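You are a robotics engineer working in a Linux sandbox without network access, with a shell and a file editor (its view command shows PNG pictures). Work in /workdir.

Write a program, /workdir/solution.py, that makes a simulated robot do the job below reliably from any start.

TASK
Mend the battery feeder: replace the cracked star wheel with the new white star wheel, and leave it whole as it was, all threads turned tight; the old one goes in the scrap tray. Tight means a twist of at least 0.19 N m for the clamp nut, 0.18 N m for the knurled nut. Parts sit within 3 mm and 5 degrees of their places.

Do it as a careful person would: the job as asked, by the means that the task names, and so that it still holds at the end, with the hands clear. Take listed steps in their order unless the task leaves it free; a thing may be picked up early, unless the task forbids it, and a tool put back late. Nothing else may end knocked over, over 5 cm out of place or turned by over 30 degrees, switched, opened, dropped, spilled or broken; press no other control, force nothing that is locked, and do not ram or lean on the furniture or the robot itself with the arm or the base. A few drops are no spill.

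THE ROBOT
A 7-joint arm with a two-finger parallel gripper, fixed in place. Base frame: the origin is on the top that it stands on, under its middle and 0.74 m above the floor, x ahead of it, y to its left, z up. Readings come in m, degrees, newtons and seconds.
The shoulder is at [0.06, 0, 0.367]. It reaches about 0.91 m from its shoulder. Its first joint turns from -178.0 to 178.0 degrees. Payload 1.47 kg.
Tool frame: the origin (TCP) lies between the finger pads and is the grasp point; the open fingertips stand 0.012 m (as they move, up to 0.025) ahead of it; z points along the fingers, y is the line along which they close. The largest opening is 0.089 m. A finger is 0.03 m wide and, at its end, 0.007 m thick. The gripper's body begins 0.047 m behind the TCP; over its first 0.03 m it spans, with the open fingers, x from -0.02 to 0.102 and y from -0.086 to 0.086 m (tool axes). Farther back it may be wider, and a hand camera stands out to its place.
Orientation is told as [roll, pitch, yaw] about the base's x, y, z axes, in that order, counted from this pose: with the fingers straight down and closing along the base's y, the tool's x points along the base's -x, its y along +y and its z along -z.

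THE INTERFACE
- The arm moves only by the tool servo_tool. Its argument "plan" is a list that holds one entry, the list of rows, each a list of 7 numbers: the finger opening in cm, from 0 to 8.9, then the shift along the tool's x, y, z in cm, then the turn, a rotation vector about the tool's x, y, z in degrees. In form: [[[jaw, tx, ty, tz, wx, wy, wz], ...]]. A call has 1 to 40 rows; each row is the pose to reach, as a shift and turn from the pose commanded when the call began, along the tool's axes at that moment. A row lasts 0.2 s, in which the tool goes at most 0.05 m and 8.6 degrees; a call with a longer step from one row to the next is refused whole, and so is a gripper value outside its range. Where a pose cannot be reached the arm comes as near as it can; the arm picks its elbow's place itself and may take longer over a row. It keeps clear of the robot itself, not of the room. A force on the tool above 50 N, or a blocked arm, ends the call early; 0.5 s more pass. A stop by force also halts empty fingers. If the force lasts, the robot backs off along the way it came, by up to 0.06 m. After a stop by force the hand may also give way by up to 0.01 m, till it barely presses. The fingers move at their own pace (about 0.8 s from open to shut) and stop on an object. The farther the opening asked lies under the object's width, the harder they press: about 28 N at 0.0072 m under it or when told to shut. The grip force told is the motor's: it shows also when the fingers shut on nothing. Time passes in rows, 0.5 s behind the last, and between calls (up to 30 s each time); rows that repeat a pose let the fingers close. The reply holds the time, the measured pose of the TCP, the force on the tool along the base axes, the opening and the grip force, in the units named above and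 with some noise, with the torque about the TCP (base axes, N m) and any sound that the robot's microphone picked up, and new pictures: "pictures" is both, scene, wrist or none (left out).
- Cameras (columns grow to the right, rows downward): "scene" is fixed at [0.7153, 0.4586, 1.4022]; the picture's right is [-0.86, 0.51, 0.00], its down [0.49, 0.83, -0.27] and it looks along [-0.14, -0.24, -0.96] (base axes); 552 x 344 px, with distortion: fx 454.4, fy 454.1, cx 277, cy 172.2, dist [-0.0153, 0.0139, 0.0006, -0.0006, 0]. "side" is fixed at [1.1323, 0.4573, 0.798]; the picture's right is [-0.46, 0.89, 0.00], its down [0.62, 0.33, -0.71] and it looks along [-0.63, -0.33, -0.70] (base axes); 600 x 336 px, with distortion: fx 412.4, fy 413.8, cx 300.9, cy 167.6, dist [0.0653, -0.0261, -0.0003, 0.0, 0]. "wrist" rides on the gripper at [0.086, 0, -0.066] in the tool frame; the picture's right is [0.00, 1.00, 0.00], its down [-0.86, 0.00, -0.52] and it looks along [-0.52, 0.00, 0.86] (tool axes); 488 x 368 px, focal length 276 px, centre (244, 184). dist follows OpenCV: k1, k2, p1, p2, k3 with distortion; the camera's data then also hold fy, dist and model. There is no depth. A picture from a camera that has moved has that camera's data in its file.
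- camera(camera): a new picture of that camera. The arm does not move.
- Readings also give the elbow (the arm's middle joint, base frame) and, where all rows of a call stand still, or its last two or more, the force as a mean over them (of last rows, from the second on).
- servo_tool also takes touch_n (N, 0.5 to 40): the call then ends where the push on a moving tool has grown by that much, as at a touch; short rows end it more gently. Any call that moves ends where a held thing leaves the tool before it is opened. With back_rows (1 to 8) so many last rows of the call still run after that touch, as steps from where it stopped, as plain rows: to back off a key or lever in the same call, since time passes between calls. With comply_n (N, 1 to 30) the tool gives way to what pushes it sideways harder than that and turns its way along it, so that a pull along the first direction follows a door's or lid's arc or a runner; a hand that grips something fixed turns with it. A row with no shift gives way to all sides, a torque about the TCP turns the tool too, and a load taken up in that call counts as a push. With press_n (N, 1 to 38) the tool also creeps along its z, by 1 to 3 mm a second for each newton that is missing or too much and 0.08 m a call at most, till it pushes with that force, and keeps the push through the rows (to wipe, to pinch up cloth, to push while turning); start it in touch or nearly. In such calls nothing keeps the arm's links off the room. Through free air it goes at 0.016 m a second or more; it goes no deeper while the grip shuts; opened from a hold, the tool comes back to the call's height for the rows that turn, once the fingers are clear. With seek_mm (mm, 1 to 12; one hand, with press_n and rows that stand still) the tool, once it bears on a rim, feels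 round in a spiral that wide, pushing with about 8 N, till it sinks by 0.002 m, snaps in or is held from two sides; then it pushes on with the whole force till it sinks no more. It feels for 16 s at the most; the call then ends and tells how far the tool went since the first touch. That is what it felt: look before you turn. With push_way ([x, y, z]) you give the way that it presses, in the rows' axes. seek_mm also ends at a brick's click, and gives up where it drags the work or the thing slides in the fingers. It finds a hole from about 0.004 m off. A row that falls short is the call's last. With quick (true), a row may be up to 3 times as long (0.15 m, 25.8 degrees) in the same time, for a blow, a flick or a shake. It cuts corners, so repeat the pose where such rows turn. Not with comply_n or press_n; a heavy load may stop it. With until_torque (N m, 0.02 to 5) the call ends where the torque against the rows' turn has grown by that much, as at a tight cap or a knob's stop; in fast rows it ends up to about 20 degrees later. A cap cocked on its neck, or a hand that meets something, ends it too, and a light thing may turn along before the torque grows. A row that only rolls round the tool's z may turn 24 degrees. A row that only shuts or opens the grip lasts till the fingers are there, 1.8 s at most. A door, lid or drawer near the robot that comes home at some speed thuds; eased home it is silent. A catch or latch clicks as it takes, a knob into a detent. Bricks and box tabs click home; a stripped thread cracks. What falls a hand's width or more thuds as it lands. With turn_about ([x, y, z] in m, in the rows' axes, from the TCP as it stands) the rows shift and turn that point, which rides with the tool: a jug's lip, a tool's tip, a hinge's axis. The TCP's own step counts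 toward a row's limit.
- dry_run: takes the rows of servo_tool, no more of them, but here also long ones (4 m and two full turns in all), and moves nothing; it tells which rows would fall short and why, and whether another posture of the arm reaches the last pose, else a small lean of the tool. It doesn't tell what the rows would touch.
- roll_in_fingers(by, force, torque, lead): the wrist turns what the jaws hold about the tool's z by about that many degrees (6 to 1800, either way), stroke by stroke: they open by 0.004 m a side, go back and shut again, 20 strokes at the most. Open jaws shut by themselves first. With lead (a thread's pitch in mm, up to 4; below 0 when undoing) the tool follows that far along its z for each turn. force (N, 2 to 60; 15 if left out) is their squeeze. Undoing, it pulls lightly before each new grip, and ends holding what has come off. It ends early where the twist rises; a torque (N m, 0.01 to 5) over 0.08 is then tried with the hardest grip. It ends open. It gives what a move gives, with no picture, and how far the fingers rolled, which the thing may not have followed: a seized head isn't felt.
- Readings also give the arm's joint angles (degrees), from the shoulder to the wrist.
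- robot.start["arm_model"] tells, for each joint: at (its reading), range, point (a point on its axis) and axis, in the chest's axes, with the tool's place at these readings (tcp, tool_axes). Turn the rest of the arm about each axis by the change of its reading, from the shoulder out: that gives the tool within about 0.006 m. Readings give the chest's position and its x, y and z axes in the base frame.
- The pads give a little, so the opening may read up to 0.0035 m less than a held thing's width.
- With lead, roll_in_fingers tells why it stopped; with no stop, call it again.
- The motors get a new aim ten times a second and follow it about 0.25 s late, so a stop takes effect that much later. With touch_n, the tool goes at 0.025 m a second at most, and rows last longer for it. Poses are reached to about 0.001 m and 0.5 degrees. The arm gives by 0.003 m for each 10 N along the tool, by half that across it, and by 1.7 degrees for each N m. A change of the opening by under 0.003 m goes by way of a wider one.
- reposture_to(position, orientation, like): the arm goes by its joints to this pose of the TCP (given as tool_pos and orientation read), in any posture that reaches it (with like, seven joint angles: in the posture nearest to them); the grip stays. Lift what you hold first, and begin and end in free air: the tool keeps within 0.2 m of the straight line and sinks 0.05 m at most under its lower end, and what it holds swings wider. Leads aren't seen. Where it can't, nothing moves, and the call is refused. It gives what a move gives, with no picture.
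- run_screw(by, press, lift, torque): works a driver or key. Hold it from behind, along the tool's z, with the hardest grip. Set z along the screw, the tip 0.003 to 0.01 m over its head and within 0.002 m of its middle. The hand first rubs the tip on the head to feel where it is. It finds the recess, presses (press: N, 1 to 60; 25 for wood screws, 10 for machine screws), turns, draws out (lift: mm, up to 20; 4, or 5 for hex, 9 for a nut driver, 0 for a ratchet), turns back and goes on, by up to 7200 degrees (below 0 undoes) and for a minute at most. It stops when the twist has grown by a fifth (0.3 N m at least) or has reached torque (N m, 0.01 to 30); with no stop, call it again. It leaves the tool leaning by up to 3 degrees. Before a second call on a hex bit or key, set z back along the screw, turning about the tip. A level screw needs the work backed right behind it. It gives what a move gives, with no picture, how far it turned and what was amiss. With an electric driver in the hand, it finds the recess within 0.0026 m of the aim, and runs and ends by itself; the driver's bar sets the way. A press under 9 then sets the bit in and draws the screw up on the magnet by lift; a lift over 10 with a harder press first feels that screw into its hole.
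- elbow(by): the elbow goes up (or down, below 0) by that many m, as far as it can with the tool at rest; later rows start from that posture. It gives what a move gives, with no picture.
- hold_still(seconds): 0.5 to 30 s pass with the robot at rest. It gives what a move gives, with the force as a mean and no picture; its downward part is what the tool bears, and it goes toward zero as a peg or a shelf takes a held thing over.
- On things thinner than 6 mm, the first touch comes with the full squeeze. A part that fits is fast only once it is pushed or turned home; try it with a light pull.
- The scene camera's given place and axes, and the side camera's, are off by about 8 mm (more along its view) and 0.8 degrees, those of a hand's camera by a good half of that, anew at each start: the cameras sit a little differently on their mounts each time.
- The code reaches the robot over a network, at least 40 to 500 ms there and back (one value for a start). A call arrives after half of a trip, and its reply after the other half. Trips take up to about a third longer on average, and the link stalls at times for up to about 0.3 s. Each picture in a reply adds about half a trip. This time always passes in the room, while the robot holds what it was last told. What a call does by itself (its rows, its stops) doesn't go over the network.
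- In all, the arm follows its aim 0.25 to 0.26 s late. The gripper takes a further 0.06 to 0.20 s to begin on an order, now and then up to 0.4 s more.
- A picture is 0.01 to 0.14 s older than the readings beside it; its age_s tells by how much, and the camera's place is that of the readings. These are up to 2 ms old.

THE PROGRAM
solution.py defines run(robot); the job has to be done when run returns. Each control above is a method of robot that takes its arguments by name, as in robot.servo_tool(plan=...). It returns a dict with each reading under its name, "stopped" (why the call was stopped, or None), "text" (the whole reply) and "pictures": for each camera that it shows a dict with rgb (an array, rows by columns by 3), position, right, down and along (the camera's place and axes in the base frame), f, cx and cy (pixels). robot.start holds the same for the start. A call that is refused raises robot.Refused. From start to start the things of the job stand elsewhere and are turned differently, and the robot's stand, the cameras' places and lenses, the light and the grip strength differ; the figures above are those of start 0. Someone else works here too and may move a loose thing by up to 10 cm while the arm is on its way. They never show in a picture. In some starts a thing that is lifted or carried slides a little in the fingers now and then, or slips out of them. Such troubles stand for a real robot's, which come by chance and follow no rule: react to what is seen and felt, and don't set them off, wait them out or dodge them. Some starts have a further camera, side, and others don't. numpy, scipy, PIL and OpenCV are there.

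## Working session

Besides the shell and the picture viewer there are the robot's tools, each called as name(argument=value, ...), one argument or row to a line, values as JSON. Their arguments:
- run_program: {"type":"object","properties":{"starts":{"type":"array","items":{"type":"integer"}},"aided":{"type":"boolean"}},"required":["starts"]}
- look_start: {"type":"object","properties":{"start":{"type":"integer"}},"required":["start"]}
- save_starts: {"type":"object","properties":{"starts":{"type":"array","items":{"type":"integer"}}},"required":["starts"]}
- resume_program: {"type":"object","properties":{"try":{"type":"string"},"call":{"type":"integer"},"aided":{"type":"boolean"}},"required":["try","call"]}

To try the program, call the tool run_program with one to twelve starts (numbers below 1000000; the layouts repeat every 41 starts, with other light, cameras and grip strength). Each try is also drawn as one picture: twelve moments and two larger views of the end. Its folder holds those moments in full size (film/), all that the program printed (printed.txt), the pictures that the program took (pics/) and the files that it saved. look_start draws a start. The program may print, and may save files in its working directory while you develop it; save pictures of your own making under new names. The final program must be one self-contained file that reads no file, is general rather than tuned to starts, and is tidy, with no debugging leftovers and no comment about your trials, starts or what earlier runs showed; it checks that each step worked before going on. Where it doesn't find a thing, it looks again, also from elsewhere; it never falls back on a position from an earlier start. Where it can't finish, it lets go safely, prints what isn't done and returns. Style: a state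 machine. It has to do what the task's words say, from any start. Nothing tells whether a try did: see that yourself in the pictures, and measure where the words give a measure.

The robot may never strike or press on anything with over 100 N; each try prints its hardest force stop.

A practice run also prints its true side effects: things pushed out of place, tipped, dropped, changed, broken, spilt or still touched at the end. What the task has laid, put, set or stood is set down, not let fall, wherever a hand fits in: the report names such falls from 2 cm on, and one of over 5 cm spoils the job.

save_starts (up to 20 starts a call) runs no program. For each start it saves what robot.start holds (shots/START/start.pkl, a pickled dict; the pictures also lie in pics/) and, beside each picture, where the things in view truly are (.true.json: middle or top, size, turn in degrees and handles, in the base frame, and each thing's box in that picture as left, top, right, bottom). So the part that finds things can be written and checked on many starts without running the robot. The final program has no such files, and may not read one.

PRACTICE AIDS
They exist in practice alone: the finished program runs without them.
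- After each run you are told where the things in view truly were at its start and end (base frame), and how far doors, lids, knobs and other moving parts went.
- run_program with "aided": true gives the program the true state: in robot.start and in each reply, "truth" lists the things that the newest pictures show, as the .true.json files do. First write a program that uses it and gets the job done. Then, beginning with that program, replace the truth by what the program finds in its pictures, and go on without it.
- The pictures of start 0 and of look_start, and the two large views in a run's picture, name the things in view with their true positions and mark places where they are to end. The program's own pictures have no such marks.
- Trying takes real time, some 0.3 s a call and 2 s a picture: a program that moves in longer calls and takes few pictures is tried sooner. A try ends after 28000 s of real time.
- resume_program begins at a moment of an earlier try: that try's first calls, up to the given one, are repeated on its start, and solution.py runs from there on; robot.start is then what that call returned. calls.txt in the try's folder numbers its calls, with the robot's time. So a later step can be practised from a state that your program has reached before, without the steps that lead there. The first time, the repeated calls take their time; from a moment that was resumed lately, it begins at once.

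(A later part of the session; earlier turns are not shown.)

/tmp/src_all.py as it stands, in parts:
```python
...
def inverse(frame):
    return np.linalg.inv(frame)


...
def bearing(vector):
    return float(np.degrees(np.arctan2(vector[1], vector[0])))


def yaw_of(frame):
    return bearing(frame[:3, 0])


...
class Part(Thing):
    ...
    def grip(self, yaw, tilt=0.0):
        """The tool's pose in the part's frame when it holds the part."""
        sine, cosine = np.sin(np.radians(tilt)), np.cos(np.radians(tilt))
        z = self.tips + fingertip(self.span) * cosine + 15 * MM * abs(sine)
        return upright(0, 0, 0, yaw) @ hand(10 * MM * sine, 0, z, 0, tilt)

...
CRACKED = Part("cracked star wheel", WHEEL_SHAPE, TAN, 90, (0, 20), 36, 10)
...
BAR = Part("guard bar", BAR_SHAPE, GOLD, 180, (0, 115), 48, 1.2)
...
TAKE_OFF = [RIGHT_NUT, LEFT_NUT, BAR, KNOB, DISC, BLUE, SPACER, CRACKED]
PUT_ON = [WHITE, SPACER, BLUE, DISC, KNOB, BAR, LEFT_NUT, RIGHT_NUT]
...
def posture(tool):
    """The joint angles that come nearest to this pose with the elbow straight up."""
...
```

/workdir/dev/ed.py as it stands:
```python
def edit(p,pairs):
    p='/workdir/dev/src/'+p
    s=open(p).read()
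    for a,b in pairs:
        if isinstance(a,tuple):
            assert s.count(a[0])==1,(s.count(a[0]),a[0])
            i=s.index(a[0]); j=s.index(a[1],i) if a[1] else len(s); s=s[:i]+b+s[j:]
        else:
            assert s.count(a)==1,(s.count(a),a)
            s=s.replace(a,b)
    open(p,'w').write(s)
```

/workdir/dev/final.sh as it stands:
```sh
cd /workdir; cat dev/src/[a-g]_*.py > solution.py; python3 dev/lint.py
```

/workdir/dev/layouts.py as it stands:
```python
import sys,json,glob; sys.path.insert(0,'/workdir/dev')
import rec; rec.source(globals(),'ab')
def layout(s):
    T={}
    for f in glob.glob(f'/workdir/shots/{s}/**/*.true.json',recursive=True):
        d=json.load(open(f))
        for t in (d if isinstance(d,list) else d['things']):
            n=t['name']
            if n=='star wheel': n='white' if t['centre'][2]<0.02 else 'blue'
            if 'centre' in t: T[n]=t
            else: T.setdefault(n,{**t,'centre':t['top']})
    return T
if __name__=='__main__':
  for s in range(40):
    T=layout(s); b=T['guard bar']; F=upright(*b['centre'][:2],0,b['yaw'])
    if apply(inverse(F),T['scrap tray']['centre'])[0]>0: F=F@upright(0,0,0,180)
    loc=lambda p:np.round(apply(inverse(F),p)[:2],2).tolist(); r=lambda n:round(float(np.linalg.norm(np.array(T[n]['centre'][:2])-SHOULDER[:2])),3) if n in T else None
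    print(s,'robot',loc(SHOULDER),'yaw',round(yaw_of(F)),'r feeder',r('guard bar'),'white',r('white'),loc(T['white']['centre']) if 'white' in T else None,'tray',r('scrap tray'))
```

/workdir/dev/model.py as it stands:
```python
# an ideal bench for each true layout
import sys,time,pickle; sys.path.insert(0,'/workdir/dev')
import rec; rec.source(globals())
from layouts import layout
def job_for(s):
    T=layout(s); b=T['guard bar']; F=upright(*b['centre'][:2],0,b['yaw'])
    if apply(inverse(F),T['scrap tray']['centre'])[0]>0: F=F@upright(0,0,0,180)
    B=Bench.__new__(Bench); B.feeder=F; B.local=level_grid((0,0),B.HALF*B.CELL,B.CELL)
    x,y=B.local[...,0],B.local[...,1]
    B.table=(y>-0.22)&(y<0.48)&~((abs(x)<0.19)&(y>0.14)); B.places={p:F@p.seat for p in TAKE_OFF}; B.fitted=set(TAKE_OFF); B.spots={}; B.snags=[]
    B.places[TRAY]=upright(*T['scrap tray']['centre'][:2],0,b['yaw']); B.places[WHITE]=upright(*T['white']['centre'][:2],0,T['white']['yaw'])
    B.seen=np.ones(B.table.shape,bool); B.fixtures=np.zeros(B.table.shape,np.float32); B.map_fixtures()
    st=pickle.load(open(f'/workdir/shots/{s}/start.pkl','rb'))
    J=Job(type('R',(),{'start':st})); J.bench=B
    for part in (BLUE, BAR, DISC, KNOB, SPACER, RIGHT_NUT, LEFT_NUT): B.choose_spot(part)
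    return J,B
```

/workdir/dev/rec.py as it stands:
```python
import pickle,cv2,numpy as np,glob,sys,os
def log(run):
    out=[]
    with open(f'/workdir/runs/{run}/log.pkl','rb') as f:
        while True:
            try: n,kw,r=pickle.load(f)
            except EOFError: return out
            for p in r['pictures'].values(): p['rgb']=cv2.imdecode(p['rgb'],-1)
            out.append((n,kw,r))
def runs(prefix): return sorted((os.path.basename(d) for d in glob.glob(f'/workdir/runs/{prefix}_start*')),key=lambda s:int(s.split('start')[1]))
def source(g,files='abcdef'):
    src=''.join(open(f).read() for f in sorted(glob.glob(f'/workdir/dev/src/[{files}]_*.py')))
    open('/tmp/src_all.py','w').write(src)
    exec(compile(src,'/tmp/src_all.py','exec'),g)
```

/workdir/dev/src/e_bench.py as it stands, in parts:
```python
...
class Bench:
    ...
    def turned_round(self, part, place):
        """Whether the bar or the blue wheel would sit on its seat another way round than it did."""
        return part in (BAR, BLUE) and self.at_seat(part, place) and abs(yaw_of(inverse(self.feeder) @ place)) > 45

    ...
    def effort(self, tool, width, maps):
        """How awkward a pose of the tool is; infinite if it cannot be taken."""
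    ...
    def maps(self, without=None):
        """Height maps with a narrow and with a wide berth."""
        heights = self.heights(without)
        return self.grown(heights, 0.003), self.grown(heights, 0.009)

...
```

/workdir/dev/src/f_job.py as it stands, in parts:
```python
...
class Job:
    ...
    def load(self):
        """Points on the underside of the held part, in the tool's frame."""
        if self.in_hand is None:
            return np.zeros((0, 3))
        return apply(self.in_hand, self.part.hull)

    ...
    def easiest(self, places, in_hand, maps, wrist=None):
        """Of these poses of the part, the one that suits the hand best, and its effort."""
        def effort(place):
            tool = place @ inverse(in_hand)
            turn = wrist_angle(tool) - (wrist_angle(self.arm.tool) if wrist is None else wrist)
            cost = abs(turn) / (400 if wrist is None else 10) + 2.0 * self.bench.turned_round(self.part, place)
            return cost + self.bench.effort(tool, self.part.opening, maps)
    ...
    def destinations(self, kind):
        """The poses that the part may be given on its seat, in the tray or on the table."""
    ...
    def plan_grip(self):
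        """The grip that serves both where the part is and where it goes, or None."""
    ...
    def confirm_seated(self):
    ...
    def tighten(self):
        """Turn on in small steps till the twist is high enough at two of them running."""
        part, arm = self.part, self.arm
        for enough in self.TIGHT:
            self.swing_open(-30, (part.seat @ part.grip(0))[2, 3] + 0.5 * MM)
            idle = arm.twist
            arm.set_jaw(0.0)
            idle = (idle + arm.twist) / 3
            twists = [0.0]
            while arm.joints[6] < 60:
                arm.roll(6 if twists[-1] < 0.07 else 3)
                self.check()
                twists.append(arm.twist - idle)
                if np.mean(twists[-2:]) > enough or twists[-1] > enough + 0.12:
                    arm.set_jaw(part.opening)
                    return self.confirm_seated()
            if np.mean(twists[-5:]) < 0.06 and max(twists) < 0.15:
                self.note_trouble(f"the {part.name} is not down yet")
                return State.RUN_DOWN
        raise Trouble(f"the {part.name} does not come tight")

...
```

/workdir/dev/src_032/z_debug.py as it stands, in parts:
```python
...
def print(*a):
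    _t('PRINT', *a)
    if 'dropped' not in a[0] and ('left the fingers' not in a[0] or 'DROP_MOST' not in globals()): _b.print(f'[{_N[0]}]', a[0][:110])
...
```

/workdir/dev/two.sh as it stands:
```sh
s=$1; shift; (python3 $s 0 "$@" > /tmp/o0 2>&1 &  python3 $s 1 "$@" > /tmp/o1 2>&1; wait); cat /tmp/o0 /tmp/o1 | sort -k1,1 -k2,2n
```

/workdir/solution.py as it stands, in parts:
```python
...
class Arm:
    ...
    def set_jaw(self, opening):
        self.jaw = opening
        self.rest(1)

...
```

run_program(
  starts=[40,207,210,213,215,216,217,219,220,224,225,229],
)

```text
start 40: the program ran to its end; ended at 923 s after 499 calls; force stops 0; side effects: none; picture: runs/035_start40/film.png
truly, at the start (base frame, m): star wheel middle [0.132, 0.29, 0.011], turned 2.0 degrees; star wheel middle [0.261, 0.516, 0.069], turned -135.0 degrees; clamp disc middle [0.261, 0.516, 0.085], turned -135.0 degrees; guard bar middle [0.261, 0.516, 0.12], turned -135.0 degrees; knurled nut middle [0.334, 0.588, 0.134], turned -135.0 degrees; knurled nut middle [0.189, 0.444, 0.134], turned -135.0 degrees; cracked star wheel middle [0.261, 0.516, 0.031], turned -135.0 degrees; scrap tray top [0.523, 0.665, 0.004], turned -135.0 degrees; leaflet middle [0.483, 0.209, 0.133], turned -136.0 degrees
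truly, at the end (base frame, m): star wheel middle [0.261, 0.516, 0.031], turned -45.0 degrees; star wheel middle [0.262, 0.516, 0.069], turned -135.0 degrees; clamp disc middle [0.262, 0.516, 0.085], turned -137.0 degrees; guard bar middle [0.262, 0.517, 0.12], turned -135.0 degrees; knurled nut middle [0.334, 0.588, 0.134], turned 139.0 degrees; knurled nut middle [0.189, 0.444, 0.134], turned 131.0 degrees; cracked star wheel middle [0.525, 0.665, 0.015], turned -15.0 degrees; scrap tray top [0.523, 0.665, 0.004], turned -135.0 degrees; scrap tray middle [0.523, 0.665, 0.018], turned -135.0 degrees; leaflet middle [0.483, 0.209, 0.133], turned -136.0 degrees
The feeder is mended and the cracked star wheel is in the scrap tray.

start 207: the program ran to its end; ended at 1168 s after 530 calls; force stops 0; side effects: none; picture: runs/035_start207/film.png
truly, at the start (base frame, m): star wheel middle [0.242, 0.177, 0.011], turned -168.0 degrees; star wheel middle [0.55, 0.28, 0.069], turned 180.0 degrees; clamp disc middle [0.55, 0.28, 0.085], turned 180.0 degrees; guard bar middle [0.55, 0.28, 0.12], turned 180.0 degrees; knurled nut middle [0.652, 0.28, 0.134], turned 180.0 degrees; knurled nut middle [0.448, 0.28, 0.134], turned 180.0 degrees; cracked star wheel middle [0.55, 0.28, 0.031], turned 180.0 degrees; scrap tray top [0.84, 0.2, 0.004], turned 180.0 degrees; leaflet middle [0.437, -0.038, 0.133], turned 177.0 degrees
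truly, at the end (base frame, m): star wheel middle [0.55, 0.28, 0.031], turned -180.0 degrees; star wheel middle [0.55, 0.28, 0.069], turned -180.0 degrees; clamp disc middle [0.551, 0.28, 0.085], turned 178.0 degrees; guard bar middle [0.551, 0.28, 0.12], turned 180.0 degrees; clamp nut middle [0.55, 0.28, 0.102], turned 73.0 degrees; knurled nut middle [0.652, 0.28, 0.134], turned 105.0 degrees; knurled nut middle [0.448, 0.28, 0.134], turned 82.0 degrees; cracked star wheel middle [0.841, 0.2, 0.015], turned 154.0 degrees; scrap tray top [0.84, 0.2, 0.004], turned 180.0 degrees; scrap tray middle [0.84, 0.2, 0.018], turned 180.0 degrees; leaflet middle [0.437, -0.038, 0.133], turned 177.0 degrees
Trouble: the fingers did not get the blue star wheel.
The feeder is mended and the cracked star wheel is in the scrap tray.

start 210: the program ran to its end; ended at 1032 s after 507 calls; force stops 0; side effects: none; picture: runs/035_start210/film.png
truly, at the start (base frame, m): star wheel middle [0.618, -0.546, 0.011], turned -12.0 degrees; star wheel middle [0.332, -0.446, 0.069], turned -45.0 degrees; clamp disc middle [0.332, -0.446, 0.085], turned -45.0 degrees; guard bar middle [0.332, -0.446, 0.12], turned -45.0 degrees; knurled nut middle [0.26, -0.373, 0.134], turned -45.0 degrees; knurled nut middle [0.404, -0.518, 0.134], turned -45.0 degrees; cracked star wheel middle [0.332, -0.446, 0.031], turned -45.0 degrees; scrap tray top [0.184, -0.184, 0.004], turned -45.0 degrees
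truly, at the end (base frame, m): star wheel middle [0.332, -0.446, 0.031], turned -135.0 degrees; star wheel middle [0.332, -0.445, 0.069], turned -45.0 degrees; clamp disc middle [0.333, -0.446, 0.085], turned -47.0 degrees; guard bar middle [0.332, -0.446, 0.12], turned -45.0 degrees; knurled nut middle [0.26, -0.373, 0.134], turned -137.0 degrees; knurled nut middle [0.404, -0.518, 0.134], turned -135.0 degrees; cracked star wheel middle [0.19, -0.192, 0.015], turned -15.0 degrees; scrap tray top [0.184, -0.184, 0.004], turned -45.0 degrees; scrap tray middle [0.184, -0.184, 0.018], turned -45.0 degrees; leaflet middle [0.486, -0.161, 0.133], turned -41.0 degrees
The feeder is mended and the cracked star wheel is in the scrap tray.

start 213: the program ran to its end; ended at 966 s after 510 calls; force stops 0; side effects: none; picture: runs/035_start213/film.png
truly, at the start (base frame, m): star wheel middle [0.039, 0.375, 0.011], turned -19.0 degrees; star wheel middle [0.191, 0.587, 0.069], turned -135.0 degrees; clamp disc middle [0.191, 0.587, 0.085], turned -135.0 degrees; guard bar middle [0.191, 0.587, 0.12], turned -135.0 degrees; knurled nut middle [0.263, 0.659, 0.134], turned -135.0 degrees; knurled nut middle [0.119, 0.515, 0.134], turned -135.0 degrees; cracked star wheel middle [0.191, 0.587, 0.031], turned -135.0 degrees; scrap tray top [0.453, 0.735, 0.004], turned -135.0 degrees; leaflet middle [0.451, 0.417, 0.133], turned -139.0 degrees
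truly, at the end (base frame, m): star wheel middle [0.191, 0.587, 0.031], turned -45.0 degrees; star wheel middle [0.19, 0.587, 0.069], turned -135.0 degrees; clamp disc middle [0.191, 0.587, 0.085], turned -139.0 degrees; guard bar middle [0.191, 0.588, 0.12], turned -135.0 degrees; clamp nut middle [0.191, 0.587, 0.102], turned 123.0 degrees; knurled nut middle [0.263, 0.659, 0.134], turned 152.0 degrees; knurled nut middle [0.119, 0.515, 0.134], turned 97.0 degrees; cracked star wheel middle [0.449, 0.728, 0.015], turned -165.0 degrees; scrap tray top [0.453, 0.735, 0.004], turned -135.0 degrees; leaflet middle [0.451, 0.417, 0.133], turned -139.0 degrees; scrap tray middle [0.453, 0.735, 0.018], turned -135.0 degrees
Trouble: the clamp disc has left the fingers.
The feeder is mended and the cracked star wheel is in the scrap tray.

start 215: the program ran to its end; ended at 917 s after 488 calls; force stops 0; side effects: none; picture: runs/035_start215/film.png
truly, at the start (base frame, m): star wheel middle [0.28, 0.201, 0.011], turned -152.0 degrees; star wheel middle [0.5, 0.13, 0.069], turned 180.0 degrees; clamp disc middle [0.5, 0.13, 0.085], turned 180.0 degrees; guard bar middle [0.5, 0.13, 0.12], turned 180.0 degrees; knurled nut middle [0.602, 0.13, 0.134], turned 180.0 degrees; knurled nut middle [0.398, 0.13, 0.134], turned 180.0 degrees; cracked star wheel middle [0.5, 0.13, 0.031], turned 180.0 degrees; scrap tray top [0.79, 0.05, 0.004], turned 180.0 degrees; leaflet middle [0.387, -0.166, 0.133], turned -170.0 degrees
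truly, at the end (base frame, m): star wheel middle [0.5, 0.13, 0.031], turned 180.0 degrees; star wheel middle [0.5, 0.13, 0.069], turned 180.0 degrees; clamp disc middle [0.5, 0.129, 0.085], turned -140.0 degrees; guard bar middle [0.501, 0.13, 0.12], turned 180.0 degrees; knurled nut middle [0.602, 0.13, 0.134], turned 62.0 degrees; knurled nut middle [0.398, 0.13, 0.134], turned 96.0 degrees; cracked star wheel middle [0.791, 0.05, 0.015], turned 165.0 degrees; scrap tray top [0.79, 0.05, 0.004], turned 180.0 degrees; scrap tray middle [0.79, 0.05, 0.018], turned 180.0 degrees; leaflet middle [0.387, -0.166, 0.133], turned -170.0 degrees
The feeder is mended and the cracked star wheel is in the scrap tray.

start 216: the program ran to its end; ended at 1004 s after 515 calls; force stops 0; side effects: none; picture: runs/035_start216/film.png
truly, at the start (base frame, m): star wheel middle [0.174, 0.335, 0.011], turned -1.0 degrees; star wheel middle [0.4, 0.23, 0.069], turned 180.0 degrees; clamp disc middle [0.4, 0.23, 0.085], turned 180.0 degrees; guard bar middle [0.4, 0.23, 0.12], turned 180.0 degrees; knurled nut middle [0.502, 0.23, 0.134], turned -180.0 degrees; knurled nut middle [0.298, 0.23, 0.134], turned 180.0 degrees; cracked star wheel middle [0.4, 0.23, 0.031], turned 180.0 degrees; scrap tray top [0.69, 0.15, 0.004], turned -180.0 degrees; leaflet middle [0.504, -0.082, 0.133], turned -179.0 degrees
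truly, at the end (base frame, m): star wheel middle [0.4, 0.23, 0.031], turned 0.0 degrees; star wheel middle [0.4, 0.23, 0.069], turned 180.0 degrees; clamp disc middle [0.4, 0.229, 0.085], turned 164.0 degrees; guard bar middle [0.4, 0.23, 0.12], turned 180.0 degrees; clamp nut middle [0.4, 0.23, 0.102], turned -76.0 degrees; knurled nut middle [0.502, 0.23, 0.134], turned 100.0 degrees; knurled nut middle [0.298, 0.23, 0.134], turned 27.0 degrees; cracked star wheel middle [0.688, 0.15, 0.015], turned 150.0 degrees; scrap tray top [0.69, 0.15, 0.004], turned 180.0 degrees; scrap tray middle [0.69, 0.15, 0.018], turned 180.0 degrees; leaflet middle [0.504, -0.082, 0.133], turned -179.0 degrees
Trouble: the fingers did not get the white star wheel.
The feeder is mended and the cracked star wheel is in the scrap tray.

start 217: the program ran to its end; ended at 981 s after 498 calls; force stops 0; side effects: none; picture: runs/035_start217/film.png
truly, at the start (base frame, m): star wheel middle [0.307, 0.362, 0.011], turned 135.0 degrees; star wheel middle [0.55, 0.28, 0.069], turned 180.0 degrees; clamp disc middle [0.55, 0.28, 0.085], turned 180.0 degrees; guard bar middle [0.55, 0.28, 0.12], turned 180.0 degrees; clamp nut middle [0.55, 0.28, 0.102], turned 180.0 degrees; knurled nut middle [0.652, 0.28, 0.134], turned 180.0 degrees; knurled nut middle [0.448, 0.28, 0.134], turned 180.0 degrees; cracked star wheel middle [0.55, 0.28, 0.031], turned 180.0 degrees; scrap tray top [0.84, 0.2, 0.004], turned 180.0 degrees; leaflet middle [0.406, 0.027, 0.133], turned -165.0 degrees
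truly, at the end (base frame, m): star wheel middle [0.55, 0.28, 0.031], turned 90.0 degrees; star wheel middle [0.55, 0.28, 0.069], turned 180.0 degrees; clamp disc middle [0.55, 0.279, 0.085], turned 179.0 degrees; guard bar middle [0.55, 0.281, 0.12], turned 180.0 degrees; clamp nut middle [0.55, 0.28, 0.102], turned 135.0 degrees; knurled nut middle [0.652, 0.28, 0.134], turned 23.0 degrees; knurled nut middle [0.448, 0.28, 0.134], turned -3.0 degrees; cracked star wheel middle [0.841, 0.2, 0.015], turned 150.0 degrees; scrap tray top [0.84, 0.2, 0.004], turned 180.0 degrees; scrap tray middle [0.84, 0.2, 0.018], turned 180.0 degrees; leaflet middle [0.406, 0.027, 0.133], turned -165.0 degrees
The feeder is mended and the cracked star wheel is in the scrap tray.

start 219: the program ran to its end; ended at 1032 s after 491 calls; force stops 0; side effects: none; picture: runs/035_start219/film.png
truly, at the start (base frame, m): star wheel middle [0.324, 0.355, 0.011], turned 91.0 degrees; star wheel middle [0.55, 0.28, 0.069], turned 180.0 degrees; clamp disc middle [0.55, 0.28, 0.085], turned 180.0 degrees; guard bar middle [0.55, 0.28, 0.12], turned 180.0 degrees; clamp nut middle [0.55, 0.28, 0.102], turned 180.0 degrees; knurled nut middle [0.652, 0.28, 0.134], turned 180.0 degrees; knurled nut middle [0.448, 0.28, 0.134], turned 180.0 degrees; cracked star wheel middle [0.55, 0.28, 0.031], turned 180.0 degrees; scrap tray top [0.84, 0.2, 0.004], turned 180.0 degrees; leaflet middle [0.484, -0.014, 0.133], turned -163.0 degrees
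truly, at the end (base frame, m): star wheel middle [0.55, 0.28, 0.031], turned 90.0 degrees; star wheel middle [0.55, 0.28, 0.069], turned -180.0 degrees; clamp disc middle [0.55, 0.28, 0.085], turned -135.0 degrees; guard bar middle [0.551, 0.28, 0.12], turned 180.0 degrees; clamp nut middle [0.55, 0.28, 0.102], turned 105.0 degrees; knurled nut middle [0.652, 0.28, 0.134], turned 42.0 degrees; knurled nut middle [0.448, 0.28, 0.134], turned 84.0 degrees; cracked star wheel middle [0.842, 0.199, 0.015], turned 150.0 degrees; scrap tray top [0.84, 0.2, 0.004], turned 180.0 degrees; scrap tray middle [0.84, 0.2, 0.018], turned 180.0 degrees; leaflet middle [0.484, -0.014, 0.133], turned -163.0 degrees
The feeder is mended and the cracked star wheel is in the scrap tray.

start 220: the program ran to its end; ended at 927 s after 491 calls; force stops 0; side effects: none; picture: runs/035_start220/film.png
truly, at the start (base frame, m): star wheel middle [0.284, 0.12, 0.011], turned -51.0 degrees; star wheel middle [0.55, 0.18, 0.069], turned 180.0 degrees; clamp disc middle [0.55, 0.18, 0.085], turned 180.0 degrees; guard bar middle [0.55, 0.18, 0.12], turned 180.0 degrees; clamp nut middle [0.55, 0.18, 0.102], turned 180.0 degrees; knurled nut middle [0.652, 0.18, 0.134], turned 180.0 degrees; knurled nut middle [0.448, 0.18, 0.134], turned 180.0 degrees; cracked star wheel middle [0.55, 0.18, 0.031], turned 180.0 degrees; scrap tray top [0.84, 0.1, 0.004], turned 180.0 degrees; leaflet middle [0.521, -0.144, 0.133], turned -174.0 degrees
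truly, at the end (base frame, m): star wheel middle [0.55, 0.18, 0.031], turned -90.0 degrees; star wheel middle [0.55, 0.18, 0.069], turned -180.0 degrees; clamp disc middle [0.55, 0.179, 0.085], turned 179.0 degrees; guard bar middle [0.551, 0.18, 0.12], turned 180.0 degrees; knurled nut middle [0.652, 0.18, 0.134], turned 153.0 degrees; knurled nut middle [0.448, 0.18, 0.134], turned 106.0 degrees; cracked star wheel middle [0.843, 0.099, 0.015], turned 165.0 degrees; scrap tray top [0.84, 0.1, 0.004], turned 180.0 degrees; scrap tray middle [0.84, 0.1, 0.018], turned 180.0 degrees; leaflet middle [0.521, -0.144, 0.133], turned -174.0 degrees
The feeder is mended and the cracked star wheel is in the scrap tray.

start 224: the program ran to its end; ended at 920 s after 488 calls; force stops 0; side effects: none; picture: runs/035_start224/film.png
truly, at the start (base frame, m): star wheel middle [0.255, 0.275, 0.011], turned 34.0 degrees; star wheel middle [0.45, 0.28, 0.069], turned 180.0 degrees; clamp disc middle [0.45, 0.28, 0.085], turned 180.0 degrees; guard bar middle [0.45, 0.28, 0.12], turned 180.0 degrees; knurled nut middle [0.552, 0.28, 0.134], turned 180.0 degrees; knurled nut middle [0.348, 0.28, 0.134], turned 180.0 degrees; cracked star wheel middle [0.45, 0.28, 0.031], turned 180.0 degrees; scrap tray top [0.74, 0.2, 0.004], turned 180.0 degrees
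truly, at the end (base frame, m): star wheel middle [0.45, 0.28, 0.031], turned 0.0 degrees; star wheel middle [0.45, 0.28, 0.069], turned -180.0 degrees; clamp disc middle [0.45, 0.28, 0.085], turned -164.0 degrees; guard bar middle [0.45, 0.28, 0.12], turned 180.0 degrees; knurled nut middle [0.552, 0.28, 0.134], turned 115.0 degrees; knurled nut middle [0.348, 0.28, 0.134], turned 95.0 degrees; cracked star wheel middle [0.74, 0.199, 0.015], turned 165.0 degrees; scrap tray top [0.74, 0.2, 0.004], turned 180.0 degrees; scrap tray middle [0.74, 0.2, 0.018], turned 180.0 degrees; leaflet middle [0.422, -0.062, 0.133], turned -177.0 degrees
The feeder is mended and the cracked star wheel is in the scrap tray.

start 225: the program ran to its end; ended at 987 s after 499 calls; force stops 0; side effects: none; picture: runs/035_start225/film.png
truly, at the start (base frame, m): star wheel middle [0.213, 0.062, 0.011], turned -14.0 degrees; star wheel middle [0.45, 0.13, 0.069], turned 180.0 degrees; clamp disc middle [0.45, 0.13, 0.085], turned 180.0 degrees; guard bar middle [0.45, 0.13, 0.12], turned 180.0 degrees; clamp nut middle [0.45, 0.13, 0.102], turned 180.0 degrees; knurled nut middle [0.552, 0.13, 0.134], turned 180.0 degrees; knurled nut middle [0.348, 0.13, 0.134], turned 180.0 degrees; cracked star wheel middle [0.45, 0.13, 0.031], turned 180.0 degrees; scrap tray top [0.74, 0.05, 0.004], turned 180.0 degrees; leaflet middle [0.45, -0.216, 0.133], turned -178.0 degrees
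truly, at the end (base frame, m): star wheel middle [0.45, 0.13, 0.031], turned 0.0 degrees; star wheel middle [0.45, 0.13, 0.069], turned -180.0 degrees; clamp disc middle [0.449, 0.13, 0.085], turned 167.0 degrees; guard bar middle [0.451, 0.129, 0.12], turned 180.0 degrees; knurled nut middle [0.552, 0.13, 0.134], turned 96.0 degrees; knurled nut middle [0.348, 0.13, 0.134], turned 107.0 degrees; cracked star wheel middle [0.741, 0.05, 0.015], turned 165.0 degrees; scrap tray top [0.74, 0.05, 0.004], turned 180.0 degrees; scrap tray middle [0.74, 0.05, 0.018], turned 180.0 degrees; leaflet middle [0.45, -0.216, 0.133], turned -178.0 degrees
The feeder is mended and the cracked star wheel is in the scrap tray.

start 229: the program ran to its end; ended at 1129 s after 528 calls; force stops 0; side effects: none; picture: runs/035_start229/film.png
truly, at the start (base frame, m): star wheel middle [0.242, -0.182, 0.011], turned -118.0 degrees; star wheel middle [0.446, -0.332, 0.069], turned 135.0 degrees; clamp disc middle [0.446, -0.332, 0.085], turned 135.0 degrees; guard bar middle [0.446, -0.332, 0.12], turned 135.0 degrees; knurled nut middle [0.518, -0.404, 0.134], turned 135.0 degrees; knurled nut middle [0.373, -0.26, 0.134], turned 135.0 degrees; cracked star wheel middle [0.446, -0.332, 0.031], turned 135.0 degrees; scrap tray top [0.594, -0.594, 0.004], turned 135.0 degrees; leaflet middle [0.187, -0.411, 0.133], turned 135.0 degrees
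truly, at the end (base frame, m): star wheel middle [0.445, -0.333, 0.031], turned -135.0 degrees; star wheel middle [0.445, -0.332, 0.069], turned 135.0 degrees; clamp disc middle [0.445, -0.333, 0.085], turned 150.0 degrees; guard bar middle [0.446, -0.333, 0.12], turned -45.0 degrees; knurled nut middle [0.518, -0.404, 0.134], turned 35.0 degrees; knurled nut middle [0.373, -0.26, 0.134], turned 132.0 degrees; cracked star wheel middle [0.597, -0.594, 0.015], turned 0.0 degrees; scrap tray top [0.594, -0.594, 0.004], turned 135.0 degrees; scrap tray middle [0.594, -0.594, 0.018], turned 135.0 degrees; leaflet middle [0.187, -0.411, 0.133], turned 135.0 degrees
Trouble: the fingers did not get the right knurled nut.
The feeder is mended and the cracked star wheel is in the scrap tray.
```

```bash
cd /workdir; ls runs/035_start229 runs/035_start229/film; ls runs/035_start229/pics | wc -l; ls runs/035_start229/pics | tail -4; sed -n '1,6p' runs/035_start229/calls.txt | cut -c1-250; tail -22 runs/035_start229/calls.txt | cut -c1-220; python3 -c "
from PIL import Image; import glob
for f in sorted(glob.glob('/workdir/runs/035_start229/film/*'))[-4:]+['/workdir/runs/035_start229/film.png']: print(f,Image.open(f).size)"
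```

```text
runs/035_start229:
calls.txt
film
film.png
pics
printed.txt
solution.py

runs/035_start229/film:
00_0s.png
01_37s.png
02_80s.png
03_119s.png
04_177s.png
05_249s.png
06_384s.png
07_531s.png
08_696s.png
09_817s.png
10_965s.png
11_1129s.png
142
583_wrist.json
583_wrist.png
584_wrist.json
584_wrist.png
1 2.2 s reposture_to
2 4.2 s servo_tool
3 7.2 s reposture_to
4 8.4 s servo_tool
5 11.3 s reposture_to
6 12.6 s servo_tool
507 1084.5 s servo_tool
508 1088.5 s servo_tool
509 1092.6 s servo_tool
510 1096.9 s servo_tool
511 1101.3 s servo_tool
512 1103.6 s servo_tool
513 1106.0 s servo_tool
514 1107.4 s servo_tool
515 1108.6 s servo_tool
516 1109.6 s servo_tool
517 1110.6 s servo_tool
518 1111.7 s servo_tool
519 1112.7 s servo_tool
520 1113.7 s servo_tool
521 1114.7 s servo_tool
522 1116.1 s servo_tool
523 1117.8 s servo_tool
524 1119.0 s servo_tool
525 1123.1 s reposture_to
526 1124.9 s servo_tool
527 1126.8 s servo_tool
528 1128.5 s servo_tool
/workdir/runs/035_start229/film/08_696s.png (640, 400)
/workdir/runs/035_start229/film/09_817s.png (640, 400)
/workdir/runs/035_start229/film/10_965s.png (640, 400)
/workdir/runs/035_start229/film/11_1129s.png (640, 400)
/workdir/runs/035_start229/film.png (1280, 1000)
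```

View /workdir/runs/035_start229/film.png

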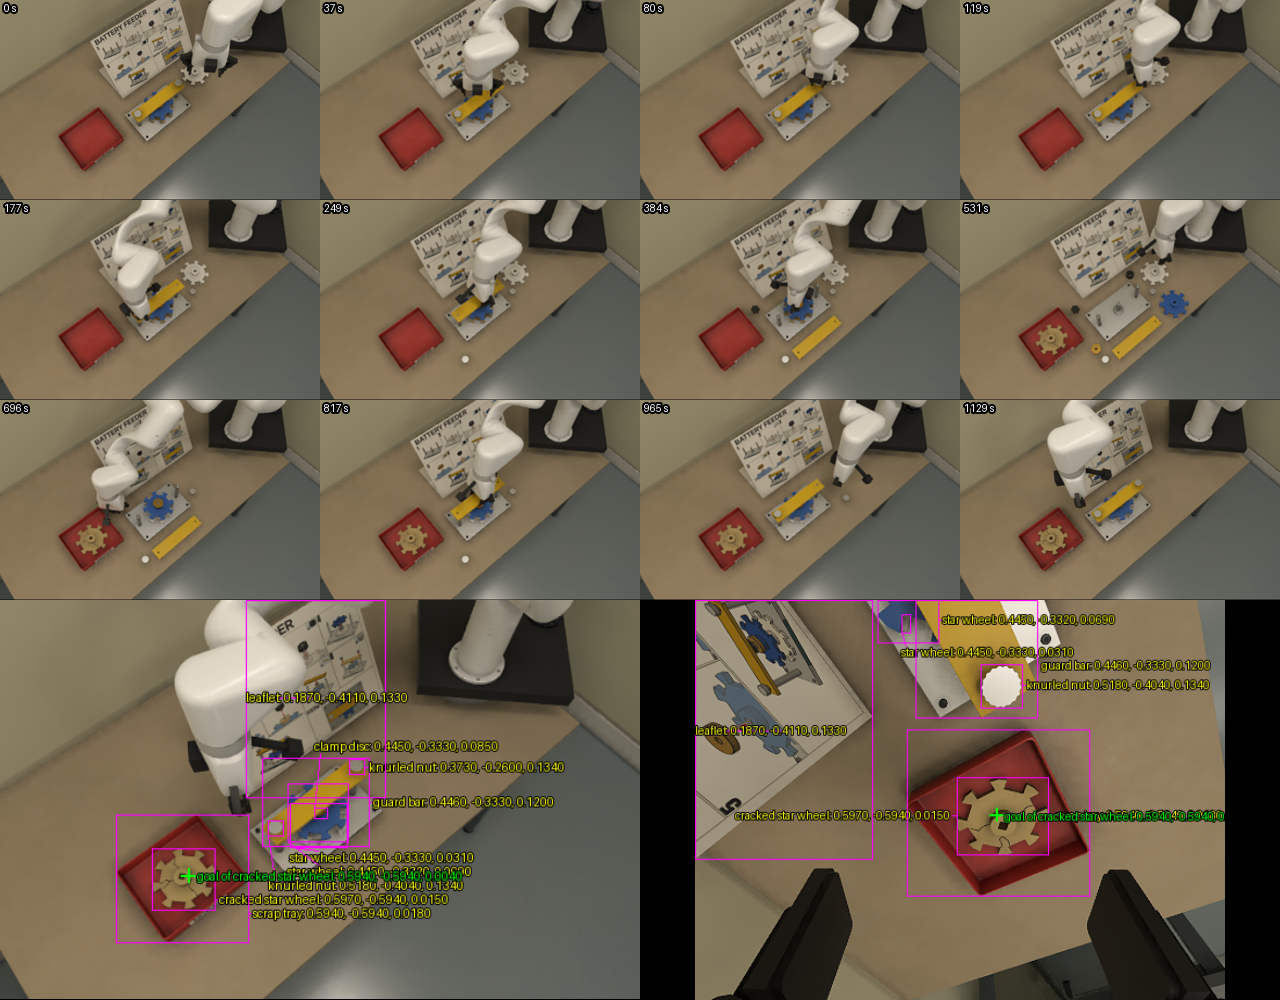

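```bash
cd /workdir; cat > /tmp/a.py <<'E'
import sys; sys.path.insert(0,'/workdir/dev')
from model import *
for s in range(int(sys.argv[1]),40,2):
    J,B=job_for(s); out=[]
    for part,target in [(p,'tray' if p is CRACKED else 'table') for p in TAKE_OFF]+[(p,'seat') for p in PUT_ON]:
        J.part,J.target=part,target
        if part is BAR:
            m=B.maps(part)
            out.append((target,[round(B.effort(B.places[part]@part.grip(y,8),part.opening,m),1) for y in (0,180)],[round(B.effort(J.destinations(target)[0]@part.grip(y,8),part.opening,m),1) for y in (0,180)]))
        g=J.plan_grip(); pl,e=J.easiest(J.destinations(J.target),inverse(g),B.maps(part)); B.places[part]=pl
        if B.turned_round(part,pl): out.append('TURNED '+part.name)
    print(s,str(out).replace('np.float64',''))
E
sh dev/two.sh /tmp/a.py | sort -n; python3 - <<'E'
import json,glob,numpy as np
for f in sorted(glob.glob('/workdir/runs/035_start229/pics/*_wrist.json')):
    j=json.load(open(f)); p=np.array(j['position'])
    if 0.1<p[2]<0.27: print(f[-14:-11],p.round(3).tolist(),round(np.degrees(np.arctan2(j['right'][1],j['right'][0]))),end=' | ')
E
```

```text
0 [('table', [(0.0), (4.5)], [(1.4), (0.9)]), ('seat', [(0.9), (1.4)], [(0.0), (4.5)])]
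1 [('table', [(0.0), (1.0)], [(0.0), (0.8)]), ('seat', [(0.0), (0.8)], [(0.0), (1.0)])]
2 [('table', [(0.0), (0.9)], [(0.0), (0.7)]), ('seat', [(0.0), (0.7)], [(0.0), (0.9)])]
3 [('table', [(0.0), (1.8)], [(0.1), (0.8)]), ('seat', [(0.1), (0.8)], [(0.0), (1.8)])]
4 [('table', [(0.0), (1.0)], [(0.0), (0.8)]), ('seat', [(0.0), (0.8)], [(0.0), (1.0)])]
5 [('table', [(5.5), (0.0)], [(1.0), (0.0)]), ('seat', [(1.0), (0.0)], [(5.5), (0.0)])]
6 [('table', [(0.0), (0.8)], [(0.0), inf]), ('seat', [(0.0), inf], [(0.0), (0.8)])]
7 [('table', [(0.0), (1.0)], [(0.0), (0.8)]), ('seat', [(0.0), (0.8)], [(0.0), (1.0)])]
8 [('table', [(0.0), (0.8)], [(0.0), inf]), ('seat', [(0.0), inf], [(0.0), (0.8)])]
9 [('table', [(0.0), (0.8)], [(0.0), inf]), ('seat', [(0.0), inf], [(0.0), (0.8)])]
10 [('table', [(0.0), (4.5)], [(1.9), (0.0)]), ('seat', [(0.0), (1.9)], [(0.0), (4.5)])]
11 [('table', [(0.1), (0.8)], [(0.2), (0.7)]), ('seat', [(0.2), (0.7)], [(0.1), (0.8)])]
12 [('table', [(0.0), (0.9)], [(1.8), (4.3)]), ('seat', [(1.8), (4.3)], [(0.0), (0.9)])]
13 [('table', [(0.0), (0.9)], [(0.1), (0.7)]), ('seat', [(0.1), (0.7)], [(0.0), (0.9)])]
14 [('table', [(0.0), (0.9)], [(1.6), (3.7)]), ('seat', [(1.6), (3.7)], [(0.0), (0.9)])]
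15 [('table', [(0.0), (2.6)], [(0.0), (0.8)]), ('seat', [(0.0), (0.8)], [(0.0), (2.6)])]
16 [('table', [(0.0), (0.9)], [(1.2), (1.7)]), ('seat', [(1.2), (1.7)], [(0.0), (0.9)])]
17 [('table', [(0.0), (1.0)], [(0.3), (0.6)]), ('seat', [(0.6), (0.3)], [(0.0), (1.0)])]
18 [('table', [(0.0), (0.9)], [(0.6), (0.6)]), ('seat', [(0.6), (0.6)], [(0.0), (0.9)])]
19 [('table', [(0.1), (0.8)], [(0.4), (0.6)]), ('seat', [(0.6), (0.4)], [(0.1), (0.8)])]
20 [('table', [(0.0), (3.8)], [(0.2), (0.9)]), ('seat', [(0.2), (0.9)], [(0.0), (3.8)])]
21 [('table', [(0.0), (5.0)], [(0.1), (0.9)]), ('seat', [(0.1), (0.9)], [(0.0), (5.0)])]
22 [('table', [(0.0), (0.9)], [(0.2), (0.5)]), ('seat', [(0.5), (0.2)], [(0.0), (0.9)])]
23 [('table', [(0.0), (1.0)], [(0.4), (0.6)]), ('seat', [(0.4), (0.6)], [(0.0), (1.0)])]
24 [('table', [(0.0), inf], [(0.0), (3.5)]), ('seat', [(0.0), (3.5)], [(0.0), inf])]
25 [('table', [(0.0), (1.1)], [(0.2), (0.7)]), ('seat', [(0.2), (0.7)], [(0.0), (1.1)])]
26 [('table', [(0.0), (0.9)], [(0.1), (0.7)]), ('seat', [(0.1), (0.7)], [(0.0), (0.9)])]
27 [('table', [(0.0), (3.2)], [(0.0), (0.9)]), ('seat', [(0.0), (0.9)], [(0.0), (3.2)])]
28 [('table', [(0.0), (1.0)], [(0.5), (0.6)]), ('seat', [(0.6), (0.5)], [(0.0), (1.0)])]
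29 [('table', [(0.0), (0.8)], [(0.0), (2.0)]), ('seat', [(0.0), (2.0)], [(0.0), (0.8)])]
30 [('table', [(0.0), (0.9)], [(0.1), (0.7)]), ('seat', [(0.1), (0.7)], [(0.0), (0.9)])]
31 [('table', [(0.0), (1.0)], [(0.4), (0.7)]), ('seat', [(0.4), (0.7)], [(0.0), (1.0)])]
32 [('table', [(0.1), (0.8)], [(0.1), (0.6)]), ('seat', [(0.1), (0.6)], [(0.1), (0.8)])]
33 [('table', [(0.0), (1.0)], [(0.0), (0.8)]), ('seat', [(0.0), (0.8)], [(0.0), (1.0)])]
34 [('table', [(0.0), (1.0)], [(0.0), (0.8)]), ('seat', [(0.0), (0.8)], [(0.0), (1.0)])]
35 [('table', [(0.0), (0.8)], [(0.1), (0.7)]), ('seat', [(0.1), (0.7)], [(0.0), (0.8)])]
36 [('table', [(5.5), (0.0)], [(1.0), (0.0)]), ('seat', [(1.0), (0.0)], [(5.5), (0.0)])]
37 [('table', [(0.1), (0.8)], [(0.1), (0.6)]), ('seat', [(0.1), (0.6)], [(0.1), (0.8)])]
38 [('table', [(0.0), (0.8)], [(0.0), (1.2)]), ('seat', [(0.0), (1.2)], [(0.0), (0.8)])]
39 [('table', [(5.5), (0.0)], [(1.0), (0.0)]), ('seat', [(1.0), (0.0)], [(5.5), (0.0)])]
015 [0.439, -0.247, 0.268] 5 | 018 [0.534, -0.327, 0.267] -86 | 020 [0.454, -0.421, 0.266] -176 | 023 [0.361, -0.341, 0.268] 94 | 027 [0.288, -0.246, 0.269] 80 | 071 [0.337, -0.098, 0.14] 6 | 078 [0.334, -0.1, 0.154] 6 | 082 [0.433, -0.388, 0.27] 78 | 120 [0.723, -0.297, 0.14] -41 | 126 [0.718, -0.3, 0.154] -41 | 142 [0.505, -0.19, 0.149] 45 | 147 [0.504, -0.192, 0.163] 45 | 151 [0.361, -0.317, 0.236] 79 | 182 [0.406, -0.583, 0.141] 139 | 188 [0.403, -0.583, 0.154] 139 | 192 [0.423, -0.417, 0.232] 165 | 204 [0.621, -0.493, 0.137] -179 | 210 [0.624, -0.494, 0.151] -179 | 214 [0.446, -0.42, 0.219] -180 | 226 [0.433, -0.164, 0.144] -150 | 231 [0.433, -0.166, 0.16] -150 | 235 [0.445, -0.418, 0.195] -180 | 247 [0.322, -0.233, 0.138] -45 | 253 [0.322, -0.236, 0.152] -45 | 260 [0.446, -0.3, 0.223] 0 | 272 [0.618, -0.618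, 0.192] -135 | 277 [0.619, -0.616, 0.203] -135 | 282 [0.288, -0.256, 0.16] -148 | 293 [0.47, -0.416, 0.21] -165 | 302 [0.467, -0.416, 0.18] -165 | 306 [0.325, -0.235, 0.153] -45 | 317 [0.52, -0.29, 0.203] -60 | 325 [0.519, -0.289, 0.195] -60 | 329 [0.451, -0.03, 0.161] -45 | 339 [0.528, -0.312, 0.211] -75 | 347 [0.527, -0.311, 0.22] -75 | 351 [0.705, -0.388, 0.152] -75 | 363 [0.529, -0.311, 0.202] -75 | 371 [0.528, -0.313, 0.227] -75 | 374 [0.546, -0.521, 0.154] -92 | 387 [0.42, -0.25, 0.206] 16 | 423 [0.497, -0.401, 0.247] -144 | 426 [0.609, -0.299, 0.166] -134 | 435 [0.498, -0.387, 0.25] -135 | 442 [0.499, -0.385, 0.219] -135 | 448 [0.733, -0.413, 0.153] -122 | 459 [0.496, -0.323, 0.243] 15 | 501 [0.361, -0.105, 0.154] -11 | 511 [0.4, -0.096, 0.236] -30 | 513 [0.309, -0.116, 0.176] 26 | 517 [0.425, -0.197, 0.175] -94 | 523 [0.446, -0.117, 0.176] -83 | 525 [0.399, -0.053, 0.175] -23 | 527 [0.417, -0.19, 0.175] -142 | 529 [0.418, -0.202, 0.155] -147 | 541 [0.35, -0.177, 0.24] 15 | 
```

```bash
cd /workdir; python3 - <<'E'
import json,glob,numpy as np
for f in sorted(glob.glob('/workdir/runs/035_start229/pics/*_wrist.json')):
    n=int(f[-14:-11])
    if 120<n<152 or 422<n<448:
        j=json.load(open(f)); p=np.array(j['position']); print(n,p.round(3).tolist(),round(np.degrees(np.arctan2(j['right'][1],j['right'][0]))))
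import sys; sys.path.insert(0,'/workdir/dev')
from model import *
J,B=job_for(24); m=B.maps(BAR)
print('feeder yaw',yaw_of(B.feeder),'spot',B.spots[BAR][:2,3].round(3),yaw_of(B.spots[BAR]))
for name,P in (('seat',B.places[BAR]),('spot',B.spots[BAR])):
    for y in (0,180):
        t=P@BAR.grip(y,8); print(name,y,'right',round(bearing(t[:3,1])),'effort',round(B.effort(t,BAR.opening,m),1),posture(t).round())
E
```

```text
126 [0.718, -0.3, 0.154] -41
129 [0.498, -0.386, 0.279] -135
142 [0.505, -0.19, 0.149] 45
147 [0.504, -0.192, 0.163] 45
151 [0.361, -0.317, 0.236] 79
423 [0.497, -0.401, 0.247] -144
426 [0.609, -0.299, 0.166] -134
435 [0.498, -0.387, 0.25] -135
442 [0.499, -0.385, 0.219] -135
445 [0.5, -0.386, 0.278] -135
feeder yaw 135.0 spot [ 0.563 -0.249] 135.0
seat 0 right -135 effort 0.0 [-41.  20.   0. 128.  -1.  24.   6.]
seat 180 right 45 effort inf [ -41.   28.    0.  110.    1.   50. -176.]
spot 0 right -135 effort 0.0 [-26.  44.   0. 112.  -8.  17.  26.]
spot 180 right 45 effort 3.5 [ -27.   50.    0.   95.    3.   43. -165.]
```

```bash
cd /workdir; python3 - <<'E'
import sys; sys.path.insert(0,'/workdir/dev')
from ed import edit
edit('f_job.py',[
("+ 2.0 * self.bench.turned_round(self.part, place)","+ 5.0 * self.bench.turned_round(self.part, place)"),
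("""                    arm.set_jaw(part.opening)
                    return self.confirm_seated()
""","""                    print(f"The {part.name} is tightened to {np.mean(twists[-2:]):.2f} N m.")
                    arm.set_jaw(part.opening)
                    return self.confirm_seated()
"""),
])
E
sh dev/two.sh dev/evalplan2.py 0 024 032 033 | grep -v 'cracked>tray t[-0-9]* e[01].[0-9]/[01].[0-9] .\]$' | cut -c1-150; sh dev/final.sh | grep -v swing_open; python3 -c "import solution; print('imports')"; cp solution.py dev/final_036.py; diff dev/final_035.py solution.py
```

```text
plan 024_start66 [246, 141, 132, 153, 156, 100, 126] []
plan 024_start78 [174, 141, 179, 176, 193, 102, 96] []
plan 024_start80 [174, 141, 179, 176, 198, 92, 156] ['cracked>tray t-12 e0.1/0.3 ', 'white s>seat t32 e0.5/1.1 ']
plan 032_start100 [191, 141, 143, 176, 198, 122, 148] ['cracked>tray t12 e0.0/0.3 ', 'white s>seat t-12 e0.1/0.3 ']
plan 032_start103 [234, 141, 136, 138, 176, 98, 130] ['cracked>tray t22 e0.8/0.9 ', 'white s>seat t-12 e0.0/0.3 ']
plan 032_start85 [236, 141, 138, 151, 154, 92, 96] ['cracked>tray t12 e0.0/1.2 ', 'white s>seat t-12 e0.8/0.3 ']
plan 033_start100 [191, 141, 143, 176, 198, 122, 148] ['cracked>tray t12 e0.0/0.3 ', 'white s>seat t-12 e0.1/0.3 ']
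plan 033_start108 [174, 141, 179, 176, 193, 100, 96] ['cracked>tray t22 e0.0/0.3 ', 'white s>seat t-12 e0.2/0.3 ']
plan 033_start114 [174, 141, 179, 193, 198, 135, 96] ['white s>seat t-12 e0.0/0.3 ']
plan 033_start118 [250, 141, 138, 151, 154, 92, 126] ['cracked>tray t-12 e0.1/0.3 ', 'white s>seat t32 e1.0/1.0 ']
1980 lines
imports
1319c1319
<             cost = abs(turn) / (400 if wrist is None else 10) + 2.0 * self.bench.turned_round(self.part, place)
---
>             cost = abs(turn) / (400 if wrist is None else 10) + 5.0 * self.bench.turned_round(self.part, place)
1917a1918
>                     print(f"The {part.name} is tightened to {np.mean(twists[-2:]):.2f} N m.")
```

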